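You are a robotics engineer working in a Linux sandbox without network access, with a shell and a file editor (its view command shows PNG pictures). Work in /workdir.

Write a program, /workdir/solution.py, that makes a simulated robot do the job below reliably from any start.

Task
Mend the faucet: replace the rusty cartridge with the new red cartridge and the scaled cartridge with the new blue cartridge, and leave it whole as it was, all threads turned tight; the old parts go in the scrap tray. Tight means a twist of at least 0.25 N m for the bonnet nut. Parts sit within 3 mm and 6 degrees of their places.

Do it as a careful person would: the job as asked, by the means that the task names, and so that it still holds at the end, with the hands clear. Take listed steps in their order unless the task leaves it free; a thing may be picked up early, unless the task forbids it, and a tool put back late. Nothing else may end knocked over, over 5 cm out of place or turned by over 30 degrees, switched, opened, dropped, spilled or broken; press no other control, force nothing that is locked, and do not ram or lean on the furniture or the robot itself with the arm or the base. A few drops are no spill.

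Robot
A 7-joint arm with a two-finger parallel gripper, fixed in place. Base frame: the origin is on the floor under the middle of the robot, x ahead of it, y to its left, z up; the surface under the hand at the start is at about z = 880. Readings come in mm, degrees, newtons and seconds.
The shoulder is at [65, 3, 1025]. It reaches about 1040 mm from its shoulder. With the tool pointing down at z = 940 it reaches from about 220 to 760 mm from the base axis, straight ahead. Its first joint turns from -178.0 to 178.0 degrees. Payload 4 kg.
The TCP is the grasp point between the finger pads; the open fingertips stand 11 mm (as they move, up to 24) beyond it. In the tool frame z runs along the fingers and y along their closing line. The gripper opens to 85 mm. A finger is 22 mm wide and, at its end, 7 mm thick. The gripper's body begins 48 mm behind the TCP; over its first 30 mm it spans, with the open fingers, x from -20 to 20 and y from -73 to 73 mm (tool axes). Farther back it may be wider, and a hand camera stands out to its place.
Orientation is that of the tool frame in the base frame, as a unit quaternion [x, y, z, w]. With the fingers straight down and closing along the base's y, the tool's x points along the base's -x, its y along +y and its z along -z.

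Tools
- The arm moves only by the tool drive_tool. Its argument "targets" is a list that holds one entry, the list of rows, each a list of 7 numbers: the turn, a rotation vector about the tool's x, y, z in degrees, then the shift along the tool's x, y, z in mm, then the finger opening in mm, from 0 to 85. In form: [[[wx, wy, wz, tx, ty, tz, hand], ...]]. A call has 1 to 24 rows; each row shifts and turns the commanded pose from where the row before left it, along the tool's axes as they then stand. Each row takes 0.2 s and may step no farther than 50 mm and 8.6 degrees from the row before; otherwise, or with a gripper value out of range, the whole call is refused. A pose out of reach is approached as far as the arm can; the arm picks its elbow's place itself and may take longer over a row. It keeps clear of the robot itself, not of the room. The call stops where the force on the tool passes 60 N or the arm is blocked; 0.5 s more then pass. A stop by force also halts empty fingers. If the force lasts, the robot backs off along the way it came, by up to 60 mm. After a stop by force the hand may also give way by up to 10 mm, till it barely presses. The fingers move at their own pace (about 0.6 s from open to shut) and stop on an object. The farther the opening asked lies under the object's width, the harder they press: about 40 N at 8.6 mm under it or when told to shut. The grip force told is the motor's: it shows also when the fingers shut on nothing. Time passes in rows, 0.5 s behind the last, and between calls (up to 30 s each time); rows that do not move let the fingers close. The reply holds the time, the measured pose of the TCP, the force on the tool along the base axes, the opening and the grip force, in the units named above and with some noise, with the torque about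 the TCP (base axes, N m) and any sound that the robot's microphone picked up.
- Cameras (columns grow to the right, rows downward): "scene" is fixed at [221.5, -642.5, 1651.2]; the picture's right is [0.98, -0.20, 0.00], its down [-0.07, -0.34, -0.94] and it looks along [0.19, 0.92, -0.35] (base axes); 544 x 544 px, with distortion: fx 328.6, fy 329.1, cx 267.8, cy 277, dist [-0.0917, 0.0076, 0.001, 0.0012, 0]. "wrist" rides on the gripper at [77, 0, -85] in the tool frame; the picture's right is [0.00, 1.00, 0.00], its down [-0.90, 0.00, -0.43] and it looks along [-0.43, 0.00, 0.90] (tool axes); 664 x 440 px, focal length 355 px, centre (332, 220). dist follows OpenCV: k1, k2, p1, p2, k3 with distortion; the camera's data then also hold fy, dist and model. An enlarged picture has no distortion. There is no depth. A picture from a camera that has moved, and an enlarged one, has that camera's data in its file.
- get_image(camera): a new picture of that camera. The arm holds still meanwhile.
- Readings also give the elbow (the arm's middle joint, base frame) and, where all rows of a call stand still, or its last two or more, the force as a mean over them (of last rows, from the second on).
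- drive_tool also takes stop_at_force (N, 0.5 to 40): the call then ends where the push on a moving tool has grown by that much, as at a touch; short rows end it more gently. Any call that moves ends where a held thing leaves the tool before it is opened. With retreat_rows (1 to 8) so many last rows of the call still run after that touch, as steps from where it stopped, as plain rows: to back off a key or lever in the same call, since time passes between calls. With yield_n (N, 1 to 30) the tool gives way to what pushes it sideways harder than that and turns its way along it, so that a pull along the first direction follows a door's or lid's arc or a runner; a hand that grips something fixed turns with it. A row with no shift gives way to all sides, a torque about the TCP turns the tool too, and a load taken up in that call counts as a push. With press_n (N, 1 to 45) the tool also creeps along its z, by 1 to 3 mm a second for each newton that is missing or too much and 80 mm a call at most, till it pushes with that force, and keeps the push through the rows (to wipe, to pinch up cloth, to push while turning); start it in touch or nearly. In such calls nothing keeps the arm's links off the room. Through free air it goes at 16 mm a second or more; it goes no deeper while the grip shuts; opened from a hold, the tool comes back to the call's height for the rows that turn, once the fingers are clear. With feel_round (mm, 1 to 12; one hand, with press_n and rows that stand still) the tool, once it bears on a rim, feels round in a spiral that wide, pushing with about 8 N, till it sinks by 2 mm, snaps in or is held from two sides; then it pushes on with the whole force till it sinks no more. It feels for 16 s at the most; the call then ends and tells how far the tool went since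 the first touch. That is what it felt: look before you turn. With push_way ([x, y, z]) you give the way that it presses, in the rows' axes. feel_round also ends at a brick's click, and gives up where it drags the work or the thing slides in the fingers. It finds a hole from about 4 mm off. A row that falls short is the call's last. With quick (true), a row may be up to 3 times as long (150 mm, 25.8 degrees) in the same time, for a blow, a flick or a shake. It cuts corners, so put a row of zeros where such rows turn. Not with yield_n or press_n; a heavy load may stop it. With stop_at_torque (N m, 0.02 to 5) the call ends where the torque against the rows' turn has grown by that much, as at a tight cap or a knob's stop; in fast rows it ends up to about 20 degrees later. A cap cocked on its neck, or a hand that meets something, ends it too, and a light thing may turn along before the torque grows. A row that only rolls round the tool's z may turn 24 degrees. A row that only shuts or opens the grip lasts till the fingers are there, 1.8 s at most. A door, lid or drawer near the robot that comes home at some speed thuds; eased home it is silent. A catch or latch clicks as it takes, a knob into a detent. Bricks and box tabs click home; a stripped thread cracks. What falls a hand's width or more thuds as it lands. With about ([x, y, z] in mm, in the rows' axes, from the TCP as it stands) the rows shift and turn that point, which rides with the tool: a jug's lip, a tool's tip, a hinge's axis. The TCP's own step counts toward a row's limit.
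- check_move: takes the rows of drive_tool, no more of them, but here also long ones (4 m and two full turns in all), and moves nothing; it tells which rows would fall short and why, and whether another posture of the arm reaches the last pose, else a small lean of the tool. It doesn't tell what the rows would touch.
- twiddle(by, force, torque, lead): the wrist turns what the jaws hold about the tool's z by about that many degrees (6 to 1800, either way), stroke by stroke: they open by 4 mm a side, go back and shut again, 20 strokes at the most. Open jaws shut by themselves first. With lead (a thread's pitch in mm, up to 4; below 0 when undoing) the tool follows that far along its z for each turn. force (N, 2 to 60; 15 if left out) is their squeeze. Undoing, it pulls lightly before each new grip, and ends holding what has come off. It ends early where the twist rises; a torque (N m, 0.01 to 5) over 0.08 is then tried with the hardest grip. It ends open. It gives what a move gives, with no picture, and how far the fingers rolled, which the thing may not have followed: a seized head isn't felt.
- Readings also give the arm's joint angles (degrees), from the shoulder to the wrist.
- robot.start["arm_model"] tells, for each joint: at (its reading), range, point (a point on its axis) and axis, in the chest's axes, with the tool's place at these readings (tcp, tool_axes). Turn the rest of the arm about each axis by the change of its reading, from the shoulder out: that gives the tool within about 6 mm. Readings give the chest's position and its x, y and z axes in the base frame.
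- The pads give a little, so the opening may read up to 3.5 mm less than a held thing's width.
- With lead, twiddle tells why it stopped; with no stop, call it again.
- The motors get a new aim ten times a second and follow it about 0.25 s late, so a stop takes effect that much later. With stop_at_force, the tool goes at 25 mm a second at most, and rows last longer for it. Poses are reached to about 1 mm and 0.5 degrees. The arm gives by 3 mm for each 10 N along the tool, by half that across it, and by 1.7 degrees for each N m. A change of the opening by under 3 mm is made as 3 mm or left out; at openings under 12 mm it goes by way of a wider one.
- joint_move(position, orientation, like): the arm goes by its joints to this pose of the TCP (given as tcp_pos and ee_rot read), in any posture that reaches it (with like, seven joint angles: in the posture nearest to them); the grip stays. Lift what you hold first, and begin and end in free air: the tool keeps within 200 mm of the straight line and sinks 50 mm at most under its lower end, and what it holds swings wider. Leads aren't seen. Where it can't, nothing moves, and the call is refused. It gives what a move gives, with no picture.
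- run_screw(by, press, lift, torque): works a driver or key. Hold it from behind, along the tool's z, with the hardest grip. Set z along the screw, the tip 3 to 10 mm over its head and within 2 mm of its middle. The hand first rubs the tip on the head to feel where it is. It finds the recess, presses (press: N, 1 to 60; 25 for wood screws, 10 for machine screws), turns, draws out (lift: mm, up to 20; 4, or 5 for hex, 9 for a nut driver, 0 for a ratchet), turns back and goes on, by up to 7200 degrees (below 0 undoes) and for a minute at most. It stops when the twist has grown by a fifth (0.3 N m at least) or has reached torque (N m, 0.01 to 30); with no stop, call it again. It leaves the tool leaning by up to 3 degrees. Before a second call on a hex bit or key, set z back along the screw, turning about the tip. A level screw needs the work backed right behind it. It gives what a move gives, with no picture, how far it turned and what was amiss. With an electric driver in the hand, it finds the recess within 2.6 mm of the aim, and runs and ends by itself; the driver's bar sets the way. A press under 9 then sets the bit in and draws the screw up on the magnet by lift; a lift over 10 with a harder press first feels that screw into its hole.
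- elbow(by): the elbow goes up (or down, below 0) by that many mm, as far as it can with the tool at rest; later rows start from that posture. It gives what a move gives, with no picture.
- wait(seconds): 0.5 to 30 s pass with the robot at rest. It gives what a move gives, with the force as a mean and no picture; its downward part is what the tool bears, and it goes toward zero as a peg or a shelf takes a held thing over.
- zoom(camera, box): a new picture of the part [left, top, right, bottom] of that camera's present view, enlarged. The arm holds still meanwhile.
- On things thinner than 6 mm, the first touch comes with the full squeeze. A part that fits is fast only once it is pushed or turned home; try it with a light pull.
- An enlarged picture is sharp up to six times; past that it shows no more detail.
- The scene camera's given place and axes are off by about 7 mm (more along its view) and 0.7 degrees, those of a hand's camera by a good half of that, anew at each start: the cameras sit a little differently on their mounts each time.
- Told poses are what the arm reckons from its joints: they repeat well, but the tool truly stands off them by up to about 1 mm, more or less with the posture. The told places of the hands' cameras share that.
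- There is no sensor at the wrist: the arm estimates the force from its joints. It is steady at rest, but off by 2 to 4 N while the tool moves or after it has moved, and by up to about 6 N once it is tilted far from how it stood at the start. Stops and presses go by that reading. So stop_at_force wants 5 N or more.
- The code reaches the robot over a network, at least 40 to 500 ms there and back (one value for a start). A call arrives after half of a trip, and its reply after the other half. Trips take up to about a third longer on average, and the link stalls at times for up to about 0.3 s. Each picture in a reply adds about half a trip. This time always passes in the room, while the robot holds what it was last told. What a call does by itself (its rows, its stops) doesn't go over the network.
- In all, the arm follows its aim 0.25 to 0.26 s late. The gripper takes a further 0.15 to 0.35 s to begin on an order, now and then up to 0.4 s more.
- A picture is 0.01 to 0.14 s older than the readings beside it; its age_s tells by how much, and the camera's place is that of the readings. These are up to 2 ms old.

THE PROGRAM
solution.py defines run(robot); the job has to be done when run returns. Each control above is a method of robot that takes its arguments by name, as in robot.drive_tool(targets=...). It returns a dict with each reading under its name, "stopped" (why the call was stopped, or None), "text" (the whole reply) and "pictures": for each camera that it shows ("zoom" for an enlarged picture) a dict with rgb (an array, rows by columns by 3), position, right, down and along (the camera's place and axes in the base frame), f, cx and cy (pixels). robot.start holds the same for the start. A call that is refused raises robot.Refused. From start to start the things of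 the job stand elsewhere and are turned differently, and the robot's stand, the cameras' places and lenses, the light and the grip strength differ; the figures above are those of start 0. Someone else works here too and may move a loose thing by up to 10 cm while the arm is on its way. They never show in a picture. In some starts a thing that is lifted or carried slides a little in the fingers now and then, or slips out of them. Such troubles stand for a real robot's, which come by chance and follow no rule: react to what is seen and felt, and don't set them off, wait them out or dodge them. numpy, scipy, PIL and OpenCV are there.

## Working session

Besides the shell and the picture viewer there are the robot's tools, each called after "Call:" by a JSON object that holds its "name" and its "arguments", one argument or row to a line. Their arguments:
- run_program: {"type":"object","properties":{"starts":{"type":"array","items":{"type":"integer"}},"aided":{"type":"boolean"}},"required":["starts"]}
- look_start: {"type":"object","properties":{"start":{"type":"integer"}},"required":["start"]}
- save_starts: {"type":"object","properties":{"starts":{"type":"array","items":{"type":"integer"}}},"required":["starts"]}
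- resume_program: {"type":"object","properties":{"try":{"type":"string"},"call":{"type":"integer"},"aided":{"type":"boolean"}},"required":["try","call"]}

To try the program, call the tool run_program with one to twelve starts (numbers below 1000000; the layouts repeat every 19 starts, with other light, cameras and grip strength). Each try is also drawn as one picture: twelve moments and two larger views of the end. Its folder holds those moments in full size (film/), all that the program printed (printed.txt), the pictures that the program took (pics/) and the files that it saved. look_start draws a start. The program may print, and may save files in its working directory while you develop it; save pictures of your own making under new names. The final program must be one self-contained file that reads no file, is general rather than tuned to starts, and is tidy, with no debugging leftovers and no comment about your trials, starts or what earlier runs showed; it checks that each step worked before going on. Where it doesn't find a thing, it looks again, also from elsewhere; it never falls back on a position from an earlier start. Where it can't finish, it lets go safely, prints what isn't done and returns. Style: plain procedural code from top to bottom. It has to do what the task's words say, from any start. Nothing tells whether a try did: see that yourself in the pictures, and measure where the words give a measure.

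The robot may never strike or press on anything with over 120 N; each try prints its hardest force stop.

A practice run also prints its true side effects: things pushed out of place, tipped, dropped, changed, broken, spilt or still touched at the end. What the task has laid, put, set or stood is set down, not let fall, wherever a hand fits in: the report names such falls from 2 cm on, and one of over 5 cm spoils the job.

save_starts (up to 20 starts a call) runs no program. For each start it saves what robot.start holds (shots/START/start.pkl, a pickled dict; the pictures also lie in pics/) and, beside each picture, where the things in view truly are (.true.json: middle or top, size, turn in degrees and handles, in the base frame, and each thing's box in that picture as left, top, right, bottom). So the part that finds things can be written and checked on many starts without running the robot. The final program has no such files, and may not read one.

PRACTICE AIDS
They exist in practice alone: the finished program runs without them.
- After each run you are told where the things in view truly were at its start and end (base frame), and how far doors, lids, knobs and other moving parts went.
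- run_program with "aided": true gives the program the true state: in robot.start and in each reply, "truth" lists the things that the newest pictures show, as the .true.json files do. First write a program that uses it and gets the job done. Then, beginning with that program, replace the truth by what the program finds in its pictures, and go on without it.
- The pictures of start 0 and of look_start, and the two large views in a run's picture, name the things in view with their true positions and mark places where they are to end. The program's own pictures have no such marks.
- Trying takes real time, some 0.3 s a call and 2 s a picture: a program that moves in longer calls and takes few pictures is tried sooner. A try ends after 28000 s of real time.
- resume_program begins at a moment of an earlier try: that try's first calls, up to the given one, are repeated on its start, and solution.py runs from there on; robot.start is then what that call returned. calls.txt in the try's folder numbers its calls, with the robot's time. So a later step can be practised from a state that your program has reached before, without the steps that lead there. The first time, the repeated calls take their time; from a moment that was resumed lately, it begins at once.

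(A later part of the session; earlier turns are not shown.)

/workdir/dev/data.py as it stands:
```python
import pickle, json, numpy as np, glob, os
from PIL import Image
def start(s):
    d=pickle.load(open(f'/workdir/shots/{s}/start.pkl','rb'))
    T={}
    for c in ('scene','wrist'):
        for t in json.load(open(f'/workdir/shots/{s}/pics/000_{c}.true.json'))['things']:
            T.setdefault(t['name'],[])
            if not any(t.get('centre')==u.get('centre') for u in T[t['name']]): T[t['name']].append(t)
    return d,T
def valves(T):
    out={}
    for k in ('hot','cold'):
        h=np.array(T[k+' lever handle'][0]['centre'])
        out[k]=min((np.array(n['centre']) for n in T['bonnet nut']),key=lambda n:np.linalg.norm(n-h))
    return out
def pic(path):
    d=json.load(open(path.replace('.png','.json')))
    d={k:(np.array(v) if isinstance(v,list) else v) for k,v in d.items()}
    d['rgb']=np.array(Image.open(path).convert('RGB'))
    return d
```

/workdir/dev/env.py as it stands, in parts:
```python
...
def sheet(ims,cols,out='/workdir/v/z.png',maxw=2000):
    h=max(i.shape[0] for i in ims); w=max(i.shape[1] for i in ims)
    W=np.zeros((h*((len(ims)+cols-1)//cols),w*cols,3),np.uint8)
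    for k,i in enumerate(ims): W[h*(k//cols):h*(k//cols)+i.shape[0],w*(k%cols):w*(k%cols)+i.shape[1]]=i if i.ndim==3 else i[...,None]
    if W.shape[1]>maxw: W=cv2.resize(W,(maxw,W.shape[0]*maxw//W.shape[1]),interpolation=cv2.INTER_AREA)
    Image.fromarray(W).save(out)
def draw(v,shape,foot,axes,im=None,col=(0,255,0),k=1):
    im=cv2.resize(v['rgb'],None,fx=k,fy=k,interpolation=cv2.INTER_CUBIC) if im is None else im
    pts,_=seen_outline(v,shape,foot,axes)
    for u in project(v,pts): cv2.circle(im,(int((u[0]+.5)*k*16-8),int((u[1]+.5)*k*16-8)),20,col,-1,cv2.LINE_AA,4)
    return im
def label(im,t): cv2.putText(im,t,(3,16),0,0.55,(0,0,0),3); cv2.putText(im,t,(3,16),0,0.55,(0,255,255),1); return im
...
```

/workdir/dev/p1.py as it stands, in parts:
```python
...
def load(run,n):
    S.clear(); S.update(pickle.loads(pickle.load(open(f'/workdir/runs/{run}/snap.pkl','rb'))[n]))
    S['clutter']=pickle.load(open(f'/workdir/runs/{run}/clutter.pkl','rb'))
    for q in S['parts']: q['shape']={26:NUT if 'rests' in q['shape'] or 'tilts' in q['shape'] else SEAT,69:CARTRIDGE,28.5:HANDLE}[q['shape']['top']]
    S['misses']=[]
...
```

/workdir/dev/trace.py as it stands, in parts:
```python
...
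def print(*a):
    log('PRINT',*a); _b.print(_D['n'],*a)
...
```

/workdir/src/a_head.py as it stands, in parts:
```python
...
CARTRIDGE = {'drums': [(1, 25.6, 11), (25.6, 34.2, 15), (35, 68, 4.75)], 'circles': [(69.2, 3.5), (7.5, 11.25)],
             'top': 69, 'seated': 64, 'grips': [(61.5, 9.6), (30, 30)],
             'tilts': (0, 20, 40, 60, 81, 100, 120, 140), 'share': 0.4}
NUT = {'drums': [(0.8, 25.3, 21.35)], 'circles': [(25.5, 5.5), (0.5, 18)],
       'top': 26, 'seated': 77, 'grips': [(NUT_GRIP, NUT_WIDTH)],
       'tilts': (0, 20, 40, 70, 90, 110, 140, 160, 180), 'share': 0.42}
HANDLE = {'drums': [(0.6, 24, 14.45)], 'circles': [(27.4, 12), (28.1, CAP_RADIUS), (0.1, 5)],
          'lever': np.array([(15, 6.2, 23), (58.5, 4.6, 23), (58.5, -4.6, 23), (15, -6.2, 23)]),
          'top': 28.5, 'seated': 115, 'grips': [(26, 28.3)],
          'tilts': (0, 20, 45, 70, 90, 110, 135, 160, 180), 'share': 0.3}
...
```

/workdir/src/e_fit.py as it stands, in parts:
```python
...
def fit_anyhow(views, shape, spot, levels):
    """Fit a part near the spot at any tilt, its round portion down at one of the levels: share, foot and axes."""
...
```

```bash
cd /workdir; cat src/h_carry.py src/i_screw.py
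```

```text
# ---------------------------------------------------------------- picking up and putting down

def points_of(part):
    return part_points(part['shape'], part['foot'], part['axes'])


def clear_height(place, without=None):
    """The height at which a fingertip or a foot passes over this place."""
    if place in S['valves']:
        return 14 + max(part['foot'][2] + part['shape']['top'] for part in parts_at(place) if part is not without)
    if place == 'astray':
        under = [side for side, valve in S['valves'].items() if apart(valve['seat']['foot'], without['foot']) < 45]
        return max([22 + points_of(without)[:, 2].min()] + [clear_height(side) for side in under])
    return S['bench'] + 14 + (TRAY_HEIGHT if place == 'tray' else 0)


def effort(p, R):
    return abs(last_joint(p, R) - last_joint(S['p'], S['R']))


def hazard(blocks, points, poses):
    """A cost for the hand in these poses, for coming near things or near a failed try; without end if it cannot be there."""
    p, R = poses[0]
    if not all(reachable(*pose) for pose in poses) or p[2] + (points[points[:, 2] < -20] @ R[2]).min() < S['bench'] + 3:
        return np.inf
    spare = room(blocks, points, poses, -4)
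    if spare < -4:
        return np.inf
    misses = sum(np.linalg.norm(p - q) < 25 and R[:, 2] @ Q[:, 2] > 0.95 and abs(R[:, 1] @ Q[:, 1]) > 0.9 for q, Q in S['misses'])
    return 150 * max(11 - spare, 0) + (LAST_RESORT - 1000 * spare) * (spare < 2) + 200 * cluttered(points, p, R) + 1500 * misses


def best_placing(part, grasp, place, goals, limit=np.inf):
    """The best way, under this cost, to set down a part that is held by this grasp: cost, hand pose and spot."""
    blocks = obstacles([part] + (parts_at(place) if place in S['valves'] else []))
    offset, axes = grasp['hold']
    stand, upright = offset + axes @ grasp['stance'][0], axes @ grasp['stance'][1]
    points, best = hand_points(grasp['open']), (limit, None, None, None)
    for cost, spot, spin in goals:
        if cost >= best[0]:
            break
        R = turn(spin * UP) @ upright.T
        p = spot - R @ stand
        cost += 0.4 * effort(p, R)
        if cost < best[0]:
            cost += hazard(blocks, points, [(p, R), (p + (clear_height(place, part) - spot[2]) * UP, R)])
            best = min(best, (cost, p, R, spot), key=by_first)
    return best


def approaches(part):
    """Tool axes for gripping a part, each with the direction that is to end upward: its own z, or else another."""
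    axes = part['axes']
    axis, frames = axes[:, 2], []
    for twist in range(0, 360, 15):
        level = hand_axes(bearing(axis) + twist)
        own = axes @ turn([0 if axis[2] > 0 else 180, 0, 0]) @ hand_axes(twist)
        if abs(axis[2]) < 0.7:
            frames += [(level, axis), (level, unit(UP - axis * axis[2]))]
        else:
            frames.append((own, axis * np.sign(axis[2])))
        if axis[2] <= -0.7 and (part['shape'] is not HANDLE or abs(own[:, 1] @ axes[:, 0]) > 0.99):
            frames += [(own, own[:, 0]), (own, -own[:, 0])]
        if 0.25 < abs(axis[2]) < 0.99:
            frames.append((level, UP))
    for (frame, up), pitch in product(frames, range(-60, 61, 12)):
        R = frame @ turn([0, pitch, 0])
        if min(-R[2, 2], -R[:, 2] @ up) > 0.48 and abs(R[:, 1] @ up) < 0.25:
            yield R, up


def tips_clear(points, p, R, up, width, shallow):
    """The TCP, moved from p till the fingertips stay over the part's underside."""
    tips = np.array([(x, y, fingertip(width) - 0.5) for x in (-11, 11) for y in (-width / 2, width / 2)]) @ R.T
    for way, gap in ((UP, 1 + shallow), (up, 1)):
        p = p + way * max((points @ way).min() + gap - ((p + tips) @ way).min(), 0)
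    return p


def between_pads(points, tip, R):
    """For fingertips that end at this point: the TCP in the middle of what lies in their way, its width there, and
    how far inside the pads' rims it is touched."""
    x, y, z = ((points - tip) @ R).T
    depth = np.minimum(11 - np.abs(x), -z)
    y, depth = y[depth > -2], depth[depth > -2]
    if len(y) < 2 or not 8 < np.ptp(y) < 79:
        return tip, 0, 0
    p = tip + (y.min() + y.max()) / 2 * R[:, 1] - fingertip(np.ptp(y)) * R[:, 2]
    return p, np.ptp(y), min(depth[y < y.min() + 1].max(), depth[y > y.max() - 1].max())


def grips(part, R, up, lay, across):
    """Where a hand with these axes may grip a part: a cost, the TCP, the width, and whether it is a mere pinch."""
    shape, foot, axis = part['shape'], part['foot'], part['axes'][:, 2]
    points = part_points(shape, foot, part['axes'], 9)
    for (index, (height, width)), shallow in product(enumerate(shape['grips']), (0, 10) * across):
        yield 600 * index + 150 * shallow, tips_clear(points, foot + height * axis, R, up, width, shallow), width, False
    reaches = [(0, -25 * UP)] * (not across) + [(700, 10 * R[:, 2]), (1000, 4 * R[:, 2])] * lay
    for height, (cost, reach) in product(np.linspace(3, shape['top'] - 3, 5), reaches):
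        shut = tips_clear(points, foot + height * axis + reach - TIP * R[:, 2], R, up, 0, 0)
        p, width, depth = between_pads(points, shut + TIP * R[:, 2], R)
        if depth > 3.5:
            yield cost + 50 * max(10 - depth, 0) ** 2, tips_clear(points, p, R, up, width, 0), width, cost > 0


def grasps(part, lay):
    """Ways to grip a part and then to lay it down, or else to stand it up, each with a cost."""
    shape, foot, axes = part['shape'], part['foot'], part['axes']
    points = points_of(part)
    for R, up in approaches(part):
        along_axis, along_lever = abs(R[:, 1] @ axes[:, 2]), abs(R[:, 1] @ axes[:, 0]) * (shape is HANDLE)
        across = bool(max(along_axis, along_lever) < 0.3)
        skewed = not across and max(along_axis, along_lever) < 0.97
        ends_upright, as_it_is = up @ axes[:, 2] > 0.9999, up[2] > 0.9 and abs(up @ axes[:, 2]) > 0.25
        if (lay and ends_upright and not as_it_is) or (not lay and (skewed or not ends_upright)):
            continue
        stance = (np.zeros(3), np.eye(3))
        if lay:
            spot = points.mean(0) + ((points - points.mean(0)) @ up).min() * up
            level = axes[:, 2] if abs(up @ axes[:, 2]) < 0.95 else axes[:, 1]
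            level = unit(level - (level @ up) * up)
            stance = ((spot - foot) @ axes, axes.T @ np.column_stack([level, np.cross(up, level), up]))
        leans = np.degrees(np.arccos(np.clip([-R[2, 2], -R[:, 2] @ up], -1, 1)))
        cost = 15 * leans.sum() + 20 * np.ptp(leans) + 2000 * abs(R[2, 1]) + 1500 * skewed
        cost += 1150 * (along_axis + along_lever) if across else 1000
        cost += 2000 * (1 + part['tries']) * (lay and as_it_is)
        for more, p, width, pinch in grips(part, R, up, lay, across):
            grasp = {'p': p, 'R': R, 'hold': ((foot - p) @ R, R.T @ axes), 'stance': stance, 'width': width,
                     'plain': across and not (more or lay), 'unsure': skewed or pinch, 'pinch': pinch, 'lay': lay}
            more += effort(p, R)
            if shape is HANDLE and part['place'] in S['valves']:
                more += 12 * max(apart(p - HAND_LENGTH * R[:, 2], SHOULDER) - STRONG_REACH, 0)
            for slack in (17, 8):
                yield cost + more + 60 * (17 - slack), dict(grasp, open=min(width + slack, 85))


def best_grasp(part, place, goals, limit):
    """The plainest grasp, under this cost, that has room both here and at the goal, or None."""
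    blocks, best = obstacles(beside(part)), (limit, None)
    top = max(points_of(part)[:, 2].max() + 14, clear_height(part['place'], part))
    for cost, grasp in sorted(grasps(part, place == 'aside'), key=by_first):
        p, R = grasp['p'], grasp['R']
        if cost + goals[0][0] >= best[0] or not (grasp['plain'] or {place, part['place']}.isdisjoint(S['valves'])):
            continue
        tip, half = fingertip(grasp['width']), grasp['open'] / 2
        if room(blocks, box_points((-11, 11), (-half, half), (tip, tip), pitch=4), [(p, R)]) < 0:
            continue        # something else would come between the fingers
        near = p - 25 * grasp['pinch'] * R[:, 2]
        above = at_height(near, max(top + TIP + 3, near[2]))
        grasp['way'] = np.array([above, near, p] if grasp['pinch'] else [above, p])
        cost += hazard(blocks, hand_points(grasp['open']), [(q, R) for q in (p, near, (near + above) / 2, above)])
        if cost < best[0]:
            cost += 100 * np.clip(10 - room(blocks, hand_points(grasp['width']), [(near + 80 * UP, R)]), 0, 15)
            more, there, _, _ = best_placing(part, grasp, place, goals, best[0] - cost)
            if there is not None:
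                best = (cost + more, grasp)
    return best[1]


def draw_off(part):
    """Free the held part from its valve by a light pull, else by short brisk ones. Tells whether it came."""
    p, R = S['p'], S['R']
    if feel_to(p + 8 * UP, R, force=10):
        return True
    for step in () if part['shape'] is NUT else (6, 9, 17):
        move(p + 16 * UP, R, step)
        if S['p'][2] - p[2] > 12 and S['force'][2] > -12:
            return True
        move(p, R, step=4)
    return False


def way_out(part):
    """The shift that takes a part out from under the stand's top plate."""
    along, front, height = from_faucet(points_of(part))
    low = (np.abs(along) < TOP_PLATE[1]) & (height < TOP_PLATE[3] + 3)
    depth = np.max(TOP_PLATE[2] + 5 - np.abs(front[low]), initial=0)
    return depth * np.sign(front.mean()) * heading(faucet_line() + 90)


def reach_round(part, way, R):
    """Feel along the way to where the open fingers are round the part; go back if they meet something."""
    settle(way[0], R)
    for count, point in enumerate(way[1:]):
        if not feel_to(point, R):
            follow([(passed, R) for passed in way[count::-1]])
            raise Trouble(f"the fingers met something on their way round the {part['name']}")
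    settle(way[-1], R)


def pick_up(part, grasp):
    """Take a part by this grasp and lift it clear."""
    source, way, R = part['place'], grasp['way'], grasp['R']
    S['grip'] = grasp['open']
    S['misses'].append((grasp['p'], R))
    travel(way[0], R)
    if source != 'astray':
        found = sight(part, 6)
        if not found or (source in S['valves'] and apart(found[0], part['foot']) > 2.5):
            raise Trouble(f"the {part['name']} has moved")
        if source not in S['valves']:
            way = way + found[0] - part['foot']
            part['foot'], part['axes'] = found
    reach_round(part, way, R)
    if (4 if grasp['unsure'] else grasp['width'] - 4) < set_grip(0) < grasp['width'] + 4:
        offset = (part['foot'] - S['p']) @ S['R']
        grasp.update(width=S['width'], hold=(np.array([offset[0], grasp['hold'][0][1], offset[2]]), S['R'].T @ part['axes']))
        out = way_out(part) * (source == 'astray')
        clear = S['p'] + out + (clear_height(source, part) - points_of(part)[:, 2].min()) * UP
        S['held'] = part
        part.update(place='hand', grasp=grasp)
        if out.any():
            feel_to(S['p'] + out + UP, force=10)
        if source in ('bench', 'tray') or draw_off(part):
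            S['misses'].pop()
            return move(clear, R, step=5)
        S['held'], part['place'] = None, source
    set_grip(grasp['open'])
    follow([(point, R) for point in way[-2::-1]])
    if part['shape'] is NUT and source in S['valves']:
        turn_nut(source, 360)
    raise Trouble(f"the {part['name']} did not come along")


def has_slid(part):
    """See whether the held part has slid between the fingers; if so, take note of how it sits now."""
    shape, (offset, axes) = part['shape'], part['grasp']['hold']
    view = look_closely(S['p'] + S['R'] @ (offset + shape['top'] / 2 * axes[:, 2]), 72 if shape is HANDLE else 42)
    p, R = S['p'], S['R']
    foot, axes = p + R @ offset, R @ axes
    shifts, turns = R.T[[0, 2]], [R[:, 1], axes[:, 2]] if shape is HANDLE else [R[:, 1]]
    near = fit_finely([view], shape, foot, axes, shifts, turns)
    pivots = [turn(pitch * R[:, 1]) for pitch in range(-24, 25, 6)]
    far = max((fit_shift(view, shape, p + Q @ (foot - p) + sag * R[:, 2], Q @ axes, 14, R[:, [0, 2, 1]])
               for Q in pivots for sag in (0, 16)), key=by_first)
    far = fit_finely([view], shape, *far[1:], shifts, turns)
    share, new_foot, new_axes = far if far[0] > near[0] + 0.08 else near
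    shift, depthwise = new_foot - foot, unit(foot + 0.8 * shape['top'] * axes[:, 2] - view['p'])
    shift -= 0.7 * (shift @ depthwise) * depthwise      # one picture tells depth poorly
    slid = share > 0.4 and (np.linalg.norm(shift) > 2.3 or angle_between(axes, new_axes) > 3.5)
    if slid:
        part['grasp']['hold'] = ((new_foot - p) @ R, R.T @ new_axes)
    return slid


def hover(part, place, goals):
    """Carry the held part to just over the best of the goals: the hand's pose for setting it down, and the spot."""
    _, p, R, spot = best_placing(part, part['grasp'], place, goals)
    if spot is None:
        raise Trouble(f"the hand has no room to put the {part['name']} down")
    above = p + (clear_height(place) - spot[2]) * UP
    try:
        travel(above, R)
    except Trouble:
        if S['held']:
            S['misses'].append((p, R))
        raise
    settle(above, R)
    return p, R, spot


def put_down(part, place, goals):
    """Carry the held part to one of the goals, lower it by touch and let go."""
    shape, grasp, on_valve = part['shape'], part['grasp'], place in S['valves']
    p, R, spot = hover(part, place, goals)
    if not grasp['lay'] and (has_slid(part) or abs(S['width'] - grasp['width']) > 5):
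        if on_valve:
            raise Trouble(f"the {part['name']} has slid in the fingers")
        p, R, spot = hover(part, place, sorted([(5 * apart(goal[1], spot), *goal[1:]) for goal in goals], key=by_first))
    if place == 'tray' and tray_has_moved(look()):
        raise Trouble('the scrap tray has moved')
    above, down = S['p'], [float(x) for x in -R[2]]
    feel_to(p - 5 * UP, R)
    if on_valve and S['p'][2] - p[2] > 4.5:
        drive([[0] * 6] * 2, press_n=12, feel_round=3, push_way=down)
    short = S['p'][2] - p[2] > (4.5 if on_valve else 8)
    if short and (on_valve or place == 'tray'):
        move(above, R, step=5)
        S['misses'].append((p, R))
        raise Trouble(f"the {part['name']} met something on its way down")
    if on_valve and shape is not NUT:
        drive([[0] * 6] * 10, press_n=15, push_way=down)
        move(S['p'] + 0.3 * UP * max(S['force'][2] - 3, 0))
    part.update(foot=p + R @ grasp['hold'][0], axes=R @ grasp['hold'][1])
    S['held'], part['place'] = None, 'astray' if short or grasp['lay'] else place
    set_grip(grasp['open'])
    move(at_height(S['p'], max(clear_height(place), points_of(part)[:, 2].max() + 14) + TIP + 3))


def goals_at(part, place):
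    if place in ('bench', 'aside'):
        return bench_goals(part, place == 'aside')
    if place == 'tray':
        find_tray()
        return tray_goals(part)
    check_valve(place)
    if part['shape'] is CARTRIDGE:
        find_ports(part)
    return valve_goals(part, place)


def stages(part, place):
    """Where a part may go next on its way to a place, the best first, each with the most that a grasp may cost."""
    if part['place'] == 'astray':
        part['tries'] += 1
        return [('bench', min(3000 + 2000 * part['tries'], LAST_RESORT / 2)), ('aside', np.inf)]
    part['tries'] = 0
    direct = part['place'] == 'bench' if place in S['valves'] else place == 'tray'
    places = [place] * direct + ['bench'] + ['aside'] * (part['place'] == 'bench')
    return list(zip(places, [LAST_RESORT / 2] * (len(places) - 1) + [np.inf]))


def carry(part, place):
    """Take a part one stage nearer to its place: straight there, else by way of the bench. Tells where it went."""
    if S['held']:
        goal = 'aside' if part['grasp']['lay'] else 'bench' if place in S['valves'] else place
        put_down(part, goal, goals_at(part, goal))
        if goal == 'bench' and len(S['misses']) > 1:
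            part['place'] = 'astray'        # it may not stand the way up that it is thought to
        return goal
    for goal, limit in stages(part, place):
        goals = goals_at(part, goal)
        grasp = best_grasp(part, goal, goals, limit)
        if grasp:
            pick_up(part, grasp)
            put_down(part, goal, goals)
            return goal
    if place == 'tray' and within_tray(middle_of(part)):
        part['place'] = place
        return place
    raise Trouble(f"the hand has no room to take the {part['name']}")


def bring(part, place):
    """Take a part to the bench, the tray or a valve, and see that it is there."""
    went, lost, S['misses'] = None if place in S['valves'] else place, 0, []
    for _ in range(30):
        try:
            if not S['held']:
                locate(part)
                if part['place'] == place and (went == place or place == 'bench'):
                    return
            went = None
            went = carry(part, place)
        except Trouble as trouble:
            lost = lost + 1 if part['place'] == 'lost' else 0
            if lost > 5:
                raise
            print(f'Trying again: {trouble}.')
    raise Trouble(f"the {part['name']} could not be brought to its place")


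# ---------------------------------------------------------------- turning the nuts

def free_sweep(side):
    """The first and last yaw of the widest roll that the open hand can make round this valve's nut."""
    p = at_height(S['valves'][side]['seat']['foot'], S['bench'] + NUT['seated'] + NUT_GRIP)
    blocks, points = obstacles(parts_at(side)), hand_points(NUT_OPENING)
    sweeps = [[]]
    for yaw in azimuth(p) + np.arange(5 - ROLL_RANGE, ROLL_RANGE, 5):
        if room(blocks, points, [(p, hand_axes(yaw))]) > 9:
            sweeps[-1].append(yaw)
        else:
            sweeps.append([])
    widest = max(sweeps, key=len)
    if len(widest) < 10:
        raise Trouble(f'the hand has no room to turn the {side} bonnet nut')
    return widest[0], widest[-1]


def turn_nut(side, angle):
    """Turn a nut stroke by stroke: undo it by this angle, or (below 0) do it up till it is tight. Tells if it is."""
    nut, way = S['valves'][side]['nut'], np.sign(angle)
    first, last = free_sweep(side)[::int(way)]
    seated = S['bench'] + NUT['seated']
    S['grip'] = NUT_OPENING
    if apart(S['p'], nut['foot']) > 3:
        travel(at_height(nut['foot'], clear_height(side) + TIP), hand_axes(first))
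    move(at_height(nut['foot'], S['p'][2]), hand_axes(first))
    if not feel_to(nut['foot'] + NUT_GRIP * UP):
        move(at_height(S['p'], clear_height(side) + TIP))
        raise Trouble(f"the fingers met something on their way round the {nut['name']}")
    turned, stops = 0.0, 0
    while turned < abs(angle) - 5 and stops < 2:
        settle(nut['foot'] + NUT_GRIP * UP, hand_axes(first))
        if abs(set_grip(0) - NUT_WIDTH) > 4:
            break
        if way > 0:
            stroke, stopped = roll(min(last - first, angle - turned), 14, THREAD_PITCH)
        else:
            drive([[0, 0, 0, 0, 0, 1.0]])
            stroke, stopped = roll(last - first, 10 if turned + first - last < 750 else 3.4, THREAD_PITCH,
                                   stop_at_torque=TIGHT_TORQUE * (1 if turned < 1400 else 0.7))
        turned += stroke
        stops = (stops + 1 if stroke < 25 else 1) if stopped else 0
        height = nut['foot'][2] + way * stroke / 360 * THREAD_PITCH
        nut['foot'] = at_height(nut['foot'], np.clip(height, seated, seated + THREAD_LENGTH))
        set_grip(NUT_OPENING)
        if turned < abs(angle) - 5 and stops < 2:
            roll(-way * max(stroke, 1), 22)
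    move(at_height(S['p'], clear_height(side) + TIP))
    if stops == 2:
        nut['foot'] = at_height(nut['foot'], seated)
    return stops == 2 and turned > 600
```

```bash
cd /workdir; cat src/z_run.py; cat dev/p8.py dev/p6.py dev/env.py dev/ed.py
```

```text
# ---------------------------------------------------------------- the job

def undo_nut(side):
    """Unscrew the nut. Should that go wrong, it is turned further when it does not lift off."""
    try:
        check_valve(side)
        turn_nut(side, 1100)
    except Trouble as trouble:
        print(f'Trying again: {trouble}.')


def fit_cartridge(side):
    """Put the new cartridge in; if it has twisted on the way, take it out and begin anew."""
    cartridge = S['valves'][side]['new']
    for allowed in (3.5, 3.5, 5, 5.5):
        bring(cartridge, side)
        try:
            if abs(twist_of(cartridge)) <= allowed:
                return
            print(f"Trying again: the {cartridge['name']} sits twisted.")
        except Trouble as trouble:
            print(f'Trying again: {trouble}.')
    raise Trouble(f"the {cartridge['name']} does not sit straight")


def fit_nut(side):
    """Put the nut on and turn it tight; if it does not run true, take it off and begin anew."""
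    nut = S['valves'][side]['nut']
    for _ in range(3):
        bring(nut, side)
        try:
            if turn_nut(side, -2000):
                return check_valve(side)
            print(f"Trying again: the {nut['name']} did not come tight.")
            turn_nut(side, 360)
        except Trouble as trouble:
            print(f'Trying again: {trouble}.')
    raise Trouble(f"the {nut['name']} does not come tight")


def press_cap(side):
    """Press a handle down with the fingertips. Tells whether it snapped in, or sits as low as it did at first."""
    above = cap_of(side) + (TIP + 30) * UP
    for force in (25, 45, 45, 45):
        met = touch_cap(side)
        home = met and force > 25 and S['p'][2] < S['touches'][side] + 0.55
        if met and not home:
            home = 'snap' in drive([[0] * 6] * 12, press_n=force)['text'].partition('heard')[2]
        move(above, step=8)
        settle(above, S['R'])
        if home or not met:
            break
    set_grip(85)
    return home


def fit_handle(side):
    """Put the handle on and press it home, with its lever as it was."""
    handle = S['valves'][side]['handle']
    for _ in range(3):
        bring(handle, side)
        try:
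            home = press_cap(side)
            check_valve(side)
            if home and abs(wrap(bearing(handle['axes'][:, 0]) - valve_goals(handle, side)[0][2])) < 4:
                return
            print(f"Trying again: the {handle['name']} does not sit as it should.")
        except Trouble as trouble:
            print(f'Trying again: {trouble}.')
    raise Trouble(f"the {handle['name']} does not go home")


def mend(side):
    valve = S['valves'][side]
    bring(valve['handle'], 'bench')
    undo_nut(side)
    bring(valve['nut'], 'bench')
    bring(valve['old'], 'tray')
    fit_cartridge(side)
    fit_nut(side)
    fit_handle(side)


def let_go():
    """Lower whatever is still in the hand till it rests on something, open, and rise clear."""
    if S['held']:
        S['held'] = None
        feel_to(at_height(S['p'], S['bench'] + TIP))
        set_grip(min(S['width'] + 12, 85))
    move(at_height(S['p'], min(max(S['p'][2] + 60, S['bench'] + 200), ceiling(S['p'], S['R']))))


def list_undone():
    if not S['valves']:
        print('Neither cartridge is replaced.')
    for side, valve in S['valves'].items():
        for key, place in (('old', 'tray'), ('new', side), ('nut', side), ('handle', side)):
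            if valve[key]['place'] != place:
                print(f"The {valve[key]['name']} is not in its place.")


def run(robot):
    S.update(robot=robot, mount=np.zeros(6), bench=880.0, grip=85, held=None, tray=None, valves={},
             misses=[], clutter=(np.zeros(3), np.zeros((2, 2), np.float32)))
    note(robot.start)
    lens = view_of(robot.start['pictures']['wrist'])
    S.update(lens=lens, eye=(lens['p'] - S['p']) @ S['R'], eye_axes=S['R'].T @ lens['R'], eye_offset=np.zeros(3))
    try:
        measure_faucet()
        survey()
        find_tray()
        for valve in S['valves'].values():
            find_cartridge(valve['new'])
        map_clutter()
        for side in S['valves']:
            mend(side)
        find_tray()
        for valve in S['valves'].values():
            bring(valve['old'], 'tray')
        print('Both cartridges are replaced, the faucet is whole again and the old parts are in the scrap tray.')
    except (Trouble, robot.Refused) as trouble:
        print(f'Not finished: {trouble}.')
        list_undone()
    let_go()
"collect examine cases with truth"
exec(open('/workdir/dev/env.py').read())
import re
C=[]
for d in sorted(glob.glob('/workdir/runs/06*')):
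    run=os.path.basename(d)
    if not os.path.exists(d+'/meta.pkl'): continue
    M=pickle.load(open(d+'/meta.pkl','rb')); snap=pickle.load(open(d+'/snap.pkl','rb')); keys=list(M); seen=[]
    files=sorted(glob.glob(d+'/pics/*.png'),key=lambda f:int(os.path.basename(f).split('_')[0]))[-len(M):]
    for l in open(d+'/log.txt'):
        m=re.match(r'\s*(\d+)\s+\d+\s+examine (.*?) \[(.*?)\] -> \(([-\d.]+)',l)
        if not m: continue
        n,name,spot=int(m[1]),m[2],np.array(m[3].split(),float)
        if any(name==a and np.linalg.norm(spot-b)<3 for a,b in seen): continue
        seen.append((name,spot))
        st=pickle.loads(snap[n-1]); S.update({k:st[k] for k in ('eye','eye_axes','eye_offset','mount','bench','valves','parts','tray')})
        for q in S['parts']: q['shape']={26:NUT if 'tilts' in q['shape'] else SEAT,69:CARTRIDGE,28.5:HANDLE}[q['shape']['top']]
        i=keys.index(n); views=[]; T=[]
        for j in (i-2,i-1,i):
            S['width']=M[keys[j]]['width']; views.append(wrist_view(data.pic(files[j]))); T+=M[keys[j]]['truth'] or []
        key='bonnet nut' if 'nut' in name else name.replace('handle','lever handle')
        T=[t for t in T if t['name']==key and np.linalg.norm(np.array(t['centre'])-spot)<55 and not (key=='bonnet nut' and t['centre'][2]==970)]
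        part=[q for q in S['parts'] if q['name']==name][0]
        on_valve=apart(spot,S['valves'][part['side']]['seat']['foot'])<14
        levels=S['bench']+part['shape']['seated']+np.arange(0,55 if part['shape'] is NUT else 31,3) if on_valve else resting_levels(spot)
        C.append(dict(run=run,n=n,name=name,spot=spot,views=views,truth=T[0] if T else None,levels=levels,share=float(m[4]),on_valve=on_valve))
pickle.dump(C,open('/tmp/excases.pkl','wb'))
import collections; print(collections.Counter((c['name'].split()[-1],c['truth'] is not None) for c in C))
import sys,glob,pickle,time,os
exec(''.join(open(f).read() for f in sorted(glob.glob('/workdir/src/[a-y]_*.py'))))
np.set_printoptions(precision=2,suppress=True,linewidth=200)
C=pickle.load(open('/tmp/idcases.pkl','rb')); doubt=float(sys.argv[1]); out={}
L=[('H',1,[0,4,5,6,15,16,17,20,21,22,25,34,35]),('C',1,[1,2,3,11,12,13,18,19]),('N',1,[8,9,10,14,23]),('H',0,[26,27,32,33,36,37,41,42,44,45,46,48]),('N',0,[40,41,42,44,45,46,47,48,49,51,36,37])]
for sh,pos,ks in L:
    row=[]; t=time.process_time()
    for k in ks:
        c=C[k]; shape={'H':HANDLE,'C':CARTRIDGE,'N':NUT}[sh]; a,f,h=c['loc']
        lv=c['bench']+np.array([42,47,52,57,62] if h>45 else [0,4,8] if abs(f)<75 and abs(a)<160 else [0])
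        vs=[dict(v,doubt=doubt) for v in c['views']]
        r=fit_anyhow(vs,shape,c['spot'],lv); out[sh,k]=r
        row.append('%d:%.2f/%.0f'%(k,r[0],np.degrees(np.arccos(r[2][2,2]))))
    print(doubt,sh,pos,' '.join(row),'cpu %.0f'%((time.process_time()-t)/len(ks)),flush=True)
pickle.dump(out,open('/tmp/id_%s.pkl'%sys.argv[1],'wb'))
import sys,glob,pickle,json; sys.path.insert(0,'/workdir/dev')
from PIL import Image
import data
exec(''.join(open(f).read() for f in sorted(glob.glob('/workdir/src/[a-y]_*.py'))))
np.set_printoptions(precision=2,suppress=True,linewidth=200)
M0=np.array([-0.22+0.08,-0.17-0.08,-0.69,0.48,-0.83,-0.58])
S.update(mount=M0,bench=880.0,held=None,tray=None,grip=85,width=85,p=np.zeros(3),R=np.eye(3))
def sheet(ims,cols,out='/workdir/v/z.png',maxw=2000):
    h=max(i.shape[0] for i in ims); w=max(i.shape[1] for i in ims)
    W=np.zeros((h*((len(ims)+cols-1)//cols),w*cols,3),np.uint8)
    for k,i in enumerate(ims): W[h*(k//cols):h*(k//cols)+i.shape[0],w*(k%cols):w*(k%cols)+i.shape[1]]=i if i.ndim==3 else i[...,None]
    if W.shape[1]>maxw: W=cv2.resize(W,(maxw,W.shape[0]*maxw//W.shape[1]),interpolation=cv2.INTER_AREA)
    Image.fromarray(W).save(out)
def draw(v,shape,foot,axes,im=None,col=(0,255,0),k=1):
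    im=cv2.resize(v['rgb'],None,fx=k,fy=k,interpolation=cv2.INTER_CUBIC) if im is None else im
    pts,_=seen_outline(v,shape,foot,axes)
    for u in project(v,pts): cv2.circle(im,(int((u[0]+.5)*k*16-8),int((u[1]+.5)*k*16-8)),20,col,-1,cv2.LINE_AA,4)
    return im
def label(im,t): cv2.putText(im,t,(3,16),0,0.55,(0,0,0),3); cv2.putText(im,t,(3,16),0,0.55,(0,255,255),1); return im
import os
if os.path.exists('/workdir/v/z.png'): os.remove('/workdir/v/z.png')
def shot(run,n):
    "picture n of a traced run, with its state"
    M=pickle.load(open(f'/workdir/runs/{run}/meta.pkl','rb')); m=M[n]
    S.update(eye=m['eye'],eye_axes=m['eye_axes'],eye_offset=m['eye_offset'],mount=m['mount'],bench=m['bench'],p=m['p'],R=m['R'],width=m['width'],parts=m['parts'])
    f=sorted(glob.glob(f'/workdir/runs/{run}/pics/*.png'),key=lambda f:int(os.path.basename(f).split('_')[0]))[-len(M):][list(M).index(n)]
    for q in m['parts']+([m['held']] if m['held'] else []):
        q['shape']={26:NUT if 'rests' in q['shape'] or 'tilts' in q['shape'] or 'grip' in q['shape'] else SEAT,69:CARTRIDGE,28.5:HANDLE}[q['shape']['top']]
    v=view_of(data.pic(f)) if 'scene' in f else wrist_view(data.pic(f)); m['p'],m['R']=S['p'],S['R']
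    return v,m
def sub(p,a,b,new):
    p='/workdir/'+p; s=open(p).read(); i=s.index(a); j=s.index(b,i+1) if b else len(s)
    open(p,'w').write(s[:i]+new+s[j:])
def rep(p,a,b):
    p='/workdir/'+p; s=open(p).read(); assert a in s,(p,a); open(p,'w').write(s.replace(a,b))
```

```bash
cd /workdir; ls -la /tmp/*.pkl; cat > dev/p9.py <<'EOF'
"evaluate fit_anyhow on the examine cases"
exec(open('/workdir/dev/env.py').read())
import time
C=pickle.load(open('/tmp/excases.pkl','rb')); part=int(sys.argv[1]); tag=sys.argv[2]; kind=sys.argv[3] if len(sys.argv)>3 else 'handle'
shape={'handle':HANDLE,'nut':NUT,'cartridge':CARTRIDGE}[kind]
out={}
ks=[k for k,c in enumerate(C) if c['name'].endswith(kind)]
for k in ks[part::2]:
    c=C[k]; t=time.process_time()
    vs=[dict(v,doubt=0.7) for v in c['views']]
    r=fit_anyhow(vs,shape,c['spot'],c['levels']); out[k]=r
    T=c['truth']; err=np.linalg.norm(r[1]+r[2]@[22,0,14.2]-T['centre']) if T else -1
    print(k,c['run'],c['n'],'T' if T else 'F','share %.2f tilt %.0f lever %.0f err %.1f cpu %.1f'%(r[0]/shape['share'],np.degrees(np.arccos(np.clip(r[2][2,2],-1,1))),np.degrees(np.arcsin(r[2][2,0])),err,time.process_time()-t),flush=True)
pickle.dump(out,open('/tmp/ex_%s_%d.pkl'%(tag,part),'wb'))
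EOF
export OMP_NUM_THREADS=1 OPENBLAS_NUM_THREADS=1
(python3 dev/p9.py 0 base > /tmp/b0.txt 2>&1 &  python3 dev/p9.py 1 base > /tmp/b1.txt 2>&1; wait); cat /tmp/b0.txt /tmp/b1.txt | sort -n
```

```text
-rw-r--r-- 1 agent agent 384226300 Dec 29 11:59 /tmp/excases.pkl
-rw-r--r-- 1 agent agent      9437 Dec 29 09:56 /tmp/id_0.7.pkl
-rw-r--r-- 1 agent agent      9437 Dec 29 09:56 /tmp/id_0.pkl
-rw-r--r-- 1 agent agent      1565 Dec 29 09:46 /tmp/id_src.pkl
-rw-r--r-- 1 agent agent      1565 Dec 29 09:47 /tmp/id_src_058.pkl
-rw-r--r-- 1 agent agent 142110109 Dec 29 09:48 /tmp/idcases.pkl
5 060_start1400 648 T share 2.01 tilt 0 lever -0 err 0.6 cpu 6.1
12 060_start1402 743 F share 0.38 tilt 134 lever 36 err -1.0 cpu 28.5
13 060_start1402 750 F share 0.35 tilt 156 lever -5 err -1.0 cpu 6.5
14 060_start1402 760 F share 0.42 tilt 66 lever 65 err -1.0 cpu 5.9
15 060_start1402 769 F share 0.79 tilt 18 lever 18 err -1.0 cpu 6.6
16 060_start1402 783 F share 0.71 tilt 16 lever 4 err -1.0 cpu 5.6
17 060_start1402 818 F share 0.35 tilt 73 lever -37 err -1.0 cpu 6.0
18 060_start1402 885 F share 0.50 tilt 124 lever 11 err -1.0 cpu 6.2
22 060_start1403 681 T share 1.37 tilt 178 lever 2 err 1.2 cpu 6.3
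23 060_start1403 704 T share 1.28 tilt 178 lever 2 err 2.3 cpu 5.9
24 060_start1403 728 T share 1.32 tilt 179 lever -1 err 1.5 cpu 6.0
25 060_start1403 751 T share 1.26 tilt 178 lever 1 err 2.3 cpu 5.7
26 060_start1403 793 T share 1.25 tilt 90 lever -11 err 0.9 cpu 5.8
27 060_start1403 834 T share 1.23 tilt 87 lever -9 err 0.8 cpu 5.7
28 060_start1403 864 T share 0.80 tilt 7 lever 4 err 0.9 cpu 6.1
29 060_start1403 887 T share 1.29 tilt 89 lever -9 err 0.6 cpu 5.8
30 060_start1403 915 T share 1.14 tilt 89 lever -10 err 1.2 cpu 5.7
31 060_start1403 937 T share 1.26 tilt 90 lever -8 err 0.8 cpu 5.7
32 060_start1403 962 T share 1.21 tilt 89 lever -11 err 1.0 cpu 6.1
33 060_start1403 989 T share 1.37 tilt 90 lever -10 err 1.5 cpu 5.6
34 060_start1403 1017 T share 1.30 tilt 90 lever -11 err 1.5 cpu 5.9
35 060_start1403 1054 T share 1.35 tilt 90 lever -10 err 1.0 cpu 5.6
36 060_start1409 403 T share 1.09 tilt 88 lever 45 err 1.5 cpu 5.9
37 060_start1409 435 T share 1.22 tilt 89 lever -10 err 0.9 cpu 5.7
38 060_start1409 470 T share 1.11 tilt 88 lever -8 err 1.5 cpu 5.6
39 060_start1409 509 T share 1.18 tilt 89 lever -9 err 0.8 cpu 5.9
40 060_start1409 559 T share 1.86 tilt 1 lever -1 err 0.3 cpu 5.8
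41 060_start1409 704 T share 1.15 tilt 178 lever 1 err 2.7 cpu 6.2
42 060_start1409 730 T share 1.15 tilt 177 lever 3 err 1.6 cpu 5.6
43 060_start1409 754 T share 1.16 tilt 179 lever 1 err 2.2 cpu 6.2
44 060_start1409 791 T share 1.11 tilt 88 lever -9 err 1.0 cpu 5.9
49 060_start1409 1348 T share 1.11 tilt 88 lever -10 err 0.9 cpu 6.1
50 060_start1409 1383 T share 1.22 tilt 90 lever -11 err 0.9 cpu 6.2
51 060_start1409 1458 T share 1.32 tilt 179 lever 0 err 1.6 cpu 5.7
52 060_start1409 1472 T share 1.41 tilt 179 lever -1 err 1.8 cpu 6.2
53 061_start1 175 F share 0.37 tilt 23 lever -12 err -1.0 cpu 27.5
54 061_start1 182 F share 0.36 tilt 83 lever -46 err -1.0 cpu 6.0
55 061_start1 189 F share 0.29 tilt 132 lever -24 err -1.0 cpu 5.6
56 061_start1 280 F share 0.18 tilt 105 lever 54 err -1.0 cpu 6.0
75 061_start10 175 T share 1.17 tilt 90 lever -11 err 1.1 cpu 5.8
76 061_start10 208 T share 1.25 tilt 92 lever -10 err 0.6 cpu 5.8
77 061_start10 282 T share 1.21 tilt 88 lever 13 err 1.0 cpu 9.9
78 061_start10 317 T share 1.19 tilt 88 lever -9 err 1.3 cpu 5.9
79 061_start10 363 T share 1.19 tilt 179 lever 0 err 1.6 cpu 5.8
80 061_start10 397 T share 1.30 tilt 90 lever -11 err 0.6 cpu 6.1
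81 061_start10 437 T share 1.18 tilt 89 lever -9 err 1.4 cpu 5.8
82 061_start10 504 T share 1.45 tilt 91 lever -11 err 1.1 cpu 6.1
83 061_start10 568 T share 1.89 tilt 1 lever -1 err 0.4 cpu 5.8
84 061_start10 613 T share 1.36 tilt 90 lever -10 err 1.2 cpu 5.9
85 061_start10 645 T share 1.35 tilt 90 lever -10 err 1.2 cpu 5.7
86 061_start10 723 T share 1.36 tilt 91 lever -11 err 1.3 cpu 6.1
102 061_start4 175 F share 0.41 tilt 137 lever 38 err -1.0 cpu 28.6
103 061_start4 182 T share 0.97 tilt 83 lever 71 err 1.9 cpu 5.8
104 061_start4 202 T share 0.60 tilt 61 lever 60 err 5.5 cpu 6.0
119 061_start7 171 F share 0.79 tilt 100 lever -75 err -1.0 cpu 6.0
120 061_start7 179 T share 1.30 tilt 177 lever 3 err 2.4 cpu 5.9
121 061_start7 214 T share 1.19 tilt 178 lever 2 err 2.6 cpu 6.0
122 061_start7 247 T share 1.14 tilt 90 lever -17 err 2.0 cpu 6.1
123 061_start7 333 T share 1.84 tilt 0 lever 0 err 0.8 cpu 6.2
124 061_start7 381 T share 0.79 tilt 29 lever 23 err 6.6 cpu 6.1
125 061_start7 389 F share 0.64 tilt 89 lever -57 err -1.0 cpu 5.8
126 061_start7 397 F share 0.41 tilt 28 lever -22 err -1.0 cpu 6.1
127 061_start7 406 F share 0.47 tilt 13 lever 13 err -1.0 cpu 6.3
128 061_start7 414 F share 0.53 tilt 8 lever 4 err -1.0 cpu 6.3
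129 061_start7 422 F share 0.36 tilt 140 lever -7 err -1.0 cpu 28.8
130 061_start7 430 F share 0.49 tilt 40 lever 1 err -1.0 cpu 15.1
131 061_start7 438 F share 0.46 tilt 58 lever -0 err -1.0 cpu 10.4
132 061_start7 452 T share 1.15 tilt 87 lever 6 err 1.1 cpu 6.1
```

```bash
cd /workdir; cat > /tmp/v1.py <<'EOF'
exec(open('/workdir/dev/env.py').read())
C=pickle.load(open('/tmp/excases.pkl','rb')); tag=sys.argv[1]
O={**pickle.load(open('/tmp/ex_%s_0.pkl'%tag,'rb')),**pickle.load(open('/tmp/ex_%s_1.pkl'%tag,'rb'))}
ims=[]
for k in map(int,sys.argv[2:]):
    c=C[k]
    for v in c['views']:
        im=draw(v,HANDLE,O[k][1],O[k][2],im=v['rgb'].copy())
        ims.append(label(im,str(k)))
    print(k,c['spot'],c['truth'],c['levels'])
sheet(ims,3)
EOF
python3 /tmp/v1.py base 104 124 28 125
```

```text
104 [ 429.33 -550.79  893.81] {'name': 'hot lever handle', 'centre': [425.0, -555.0, 915.0], 'size': [73.0, 29.0, 28.0], 'yaw': 45.0, 'tilt': 88, 'foot_top_z': [876.0, 954.0]} [np.float64(879.8499999999999)]
124 [594.5  220.18 897.9 ] {'name': 'hot lever handle', 'centre': [572.0, 213.0, 896.0], 'size': [73.0, 29.0, 28.0], 'yaw': -47.0, 'tilt': 89, 'foot_top_z': [879.0, 913.0]} [np.float64(883.9000000000001)]
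28 [484.33 176.3  894.59] {'name': 'cold lever handle', 'centre': [535.0, 167.0, 891.0], 'size': [73.0, 29.0, 28.0], 'yaw': -13.0, 'tilt': 90, 'foot_top_z': [871.0, 911.0]} [np.float64(879.25)]
125 [344.5  100.18 897.9 ] None [np.float64(879.9000000000001)]
```

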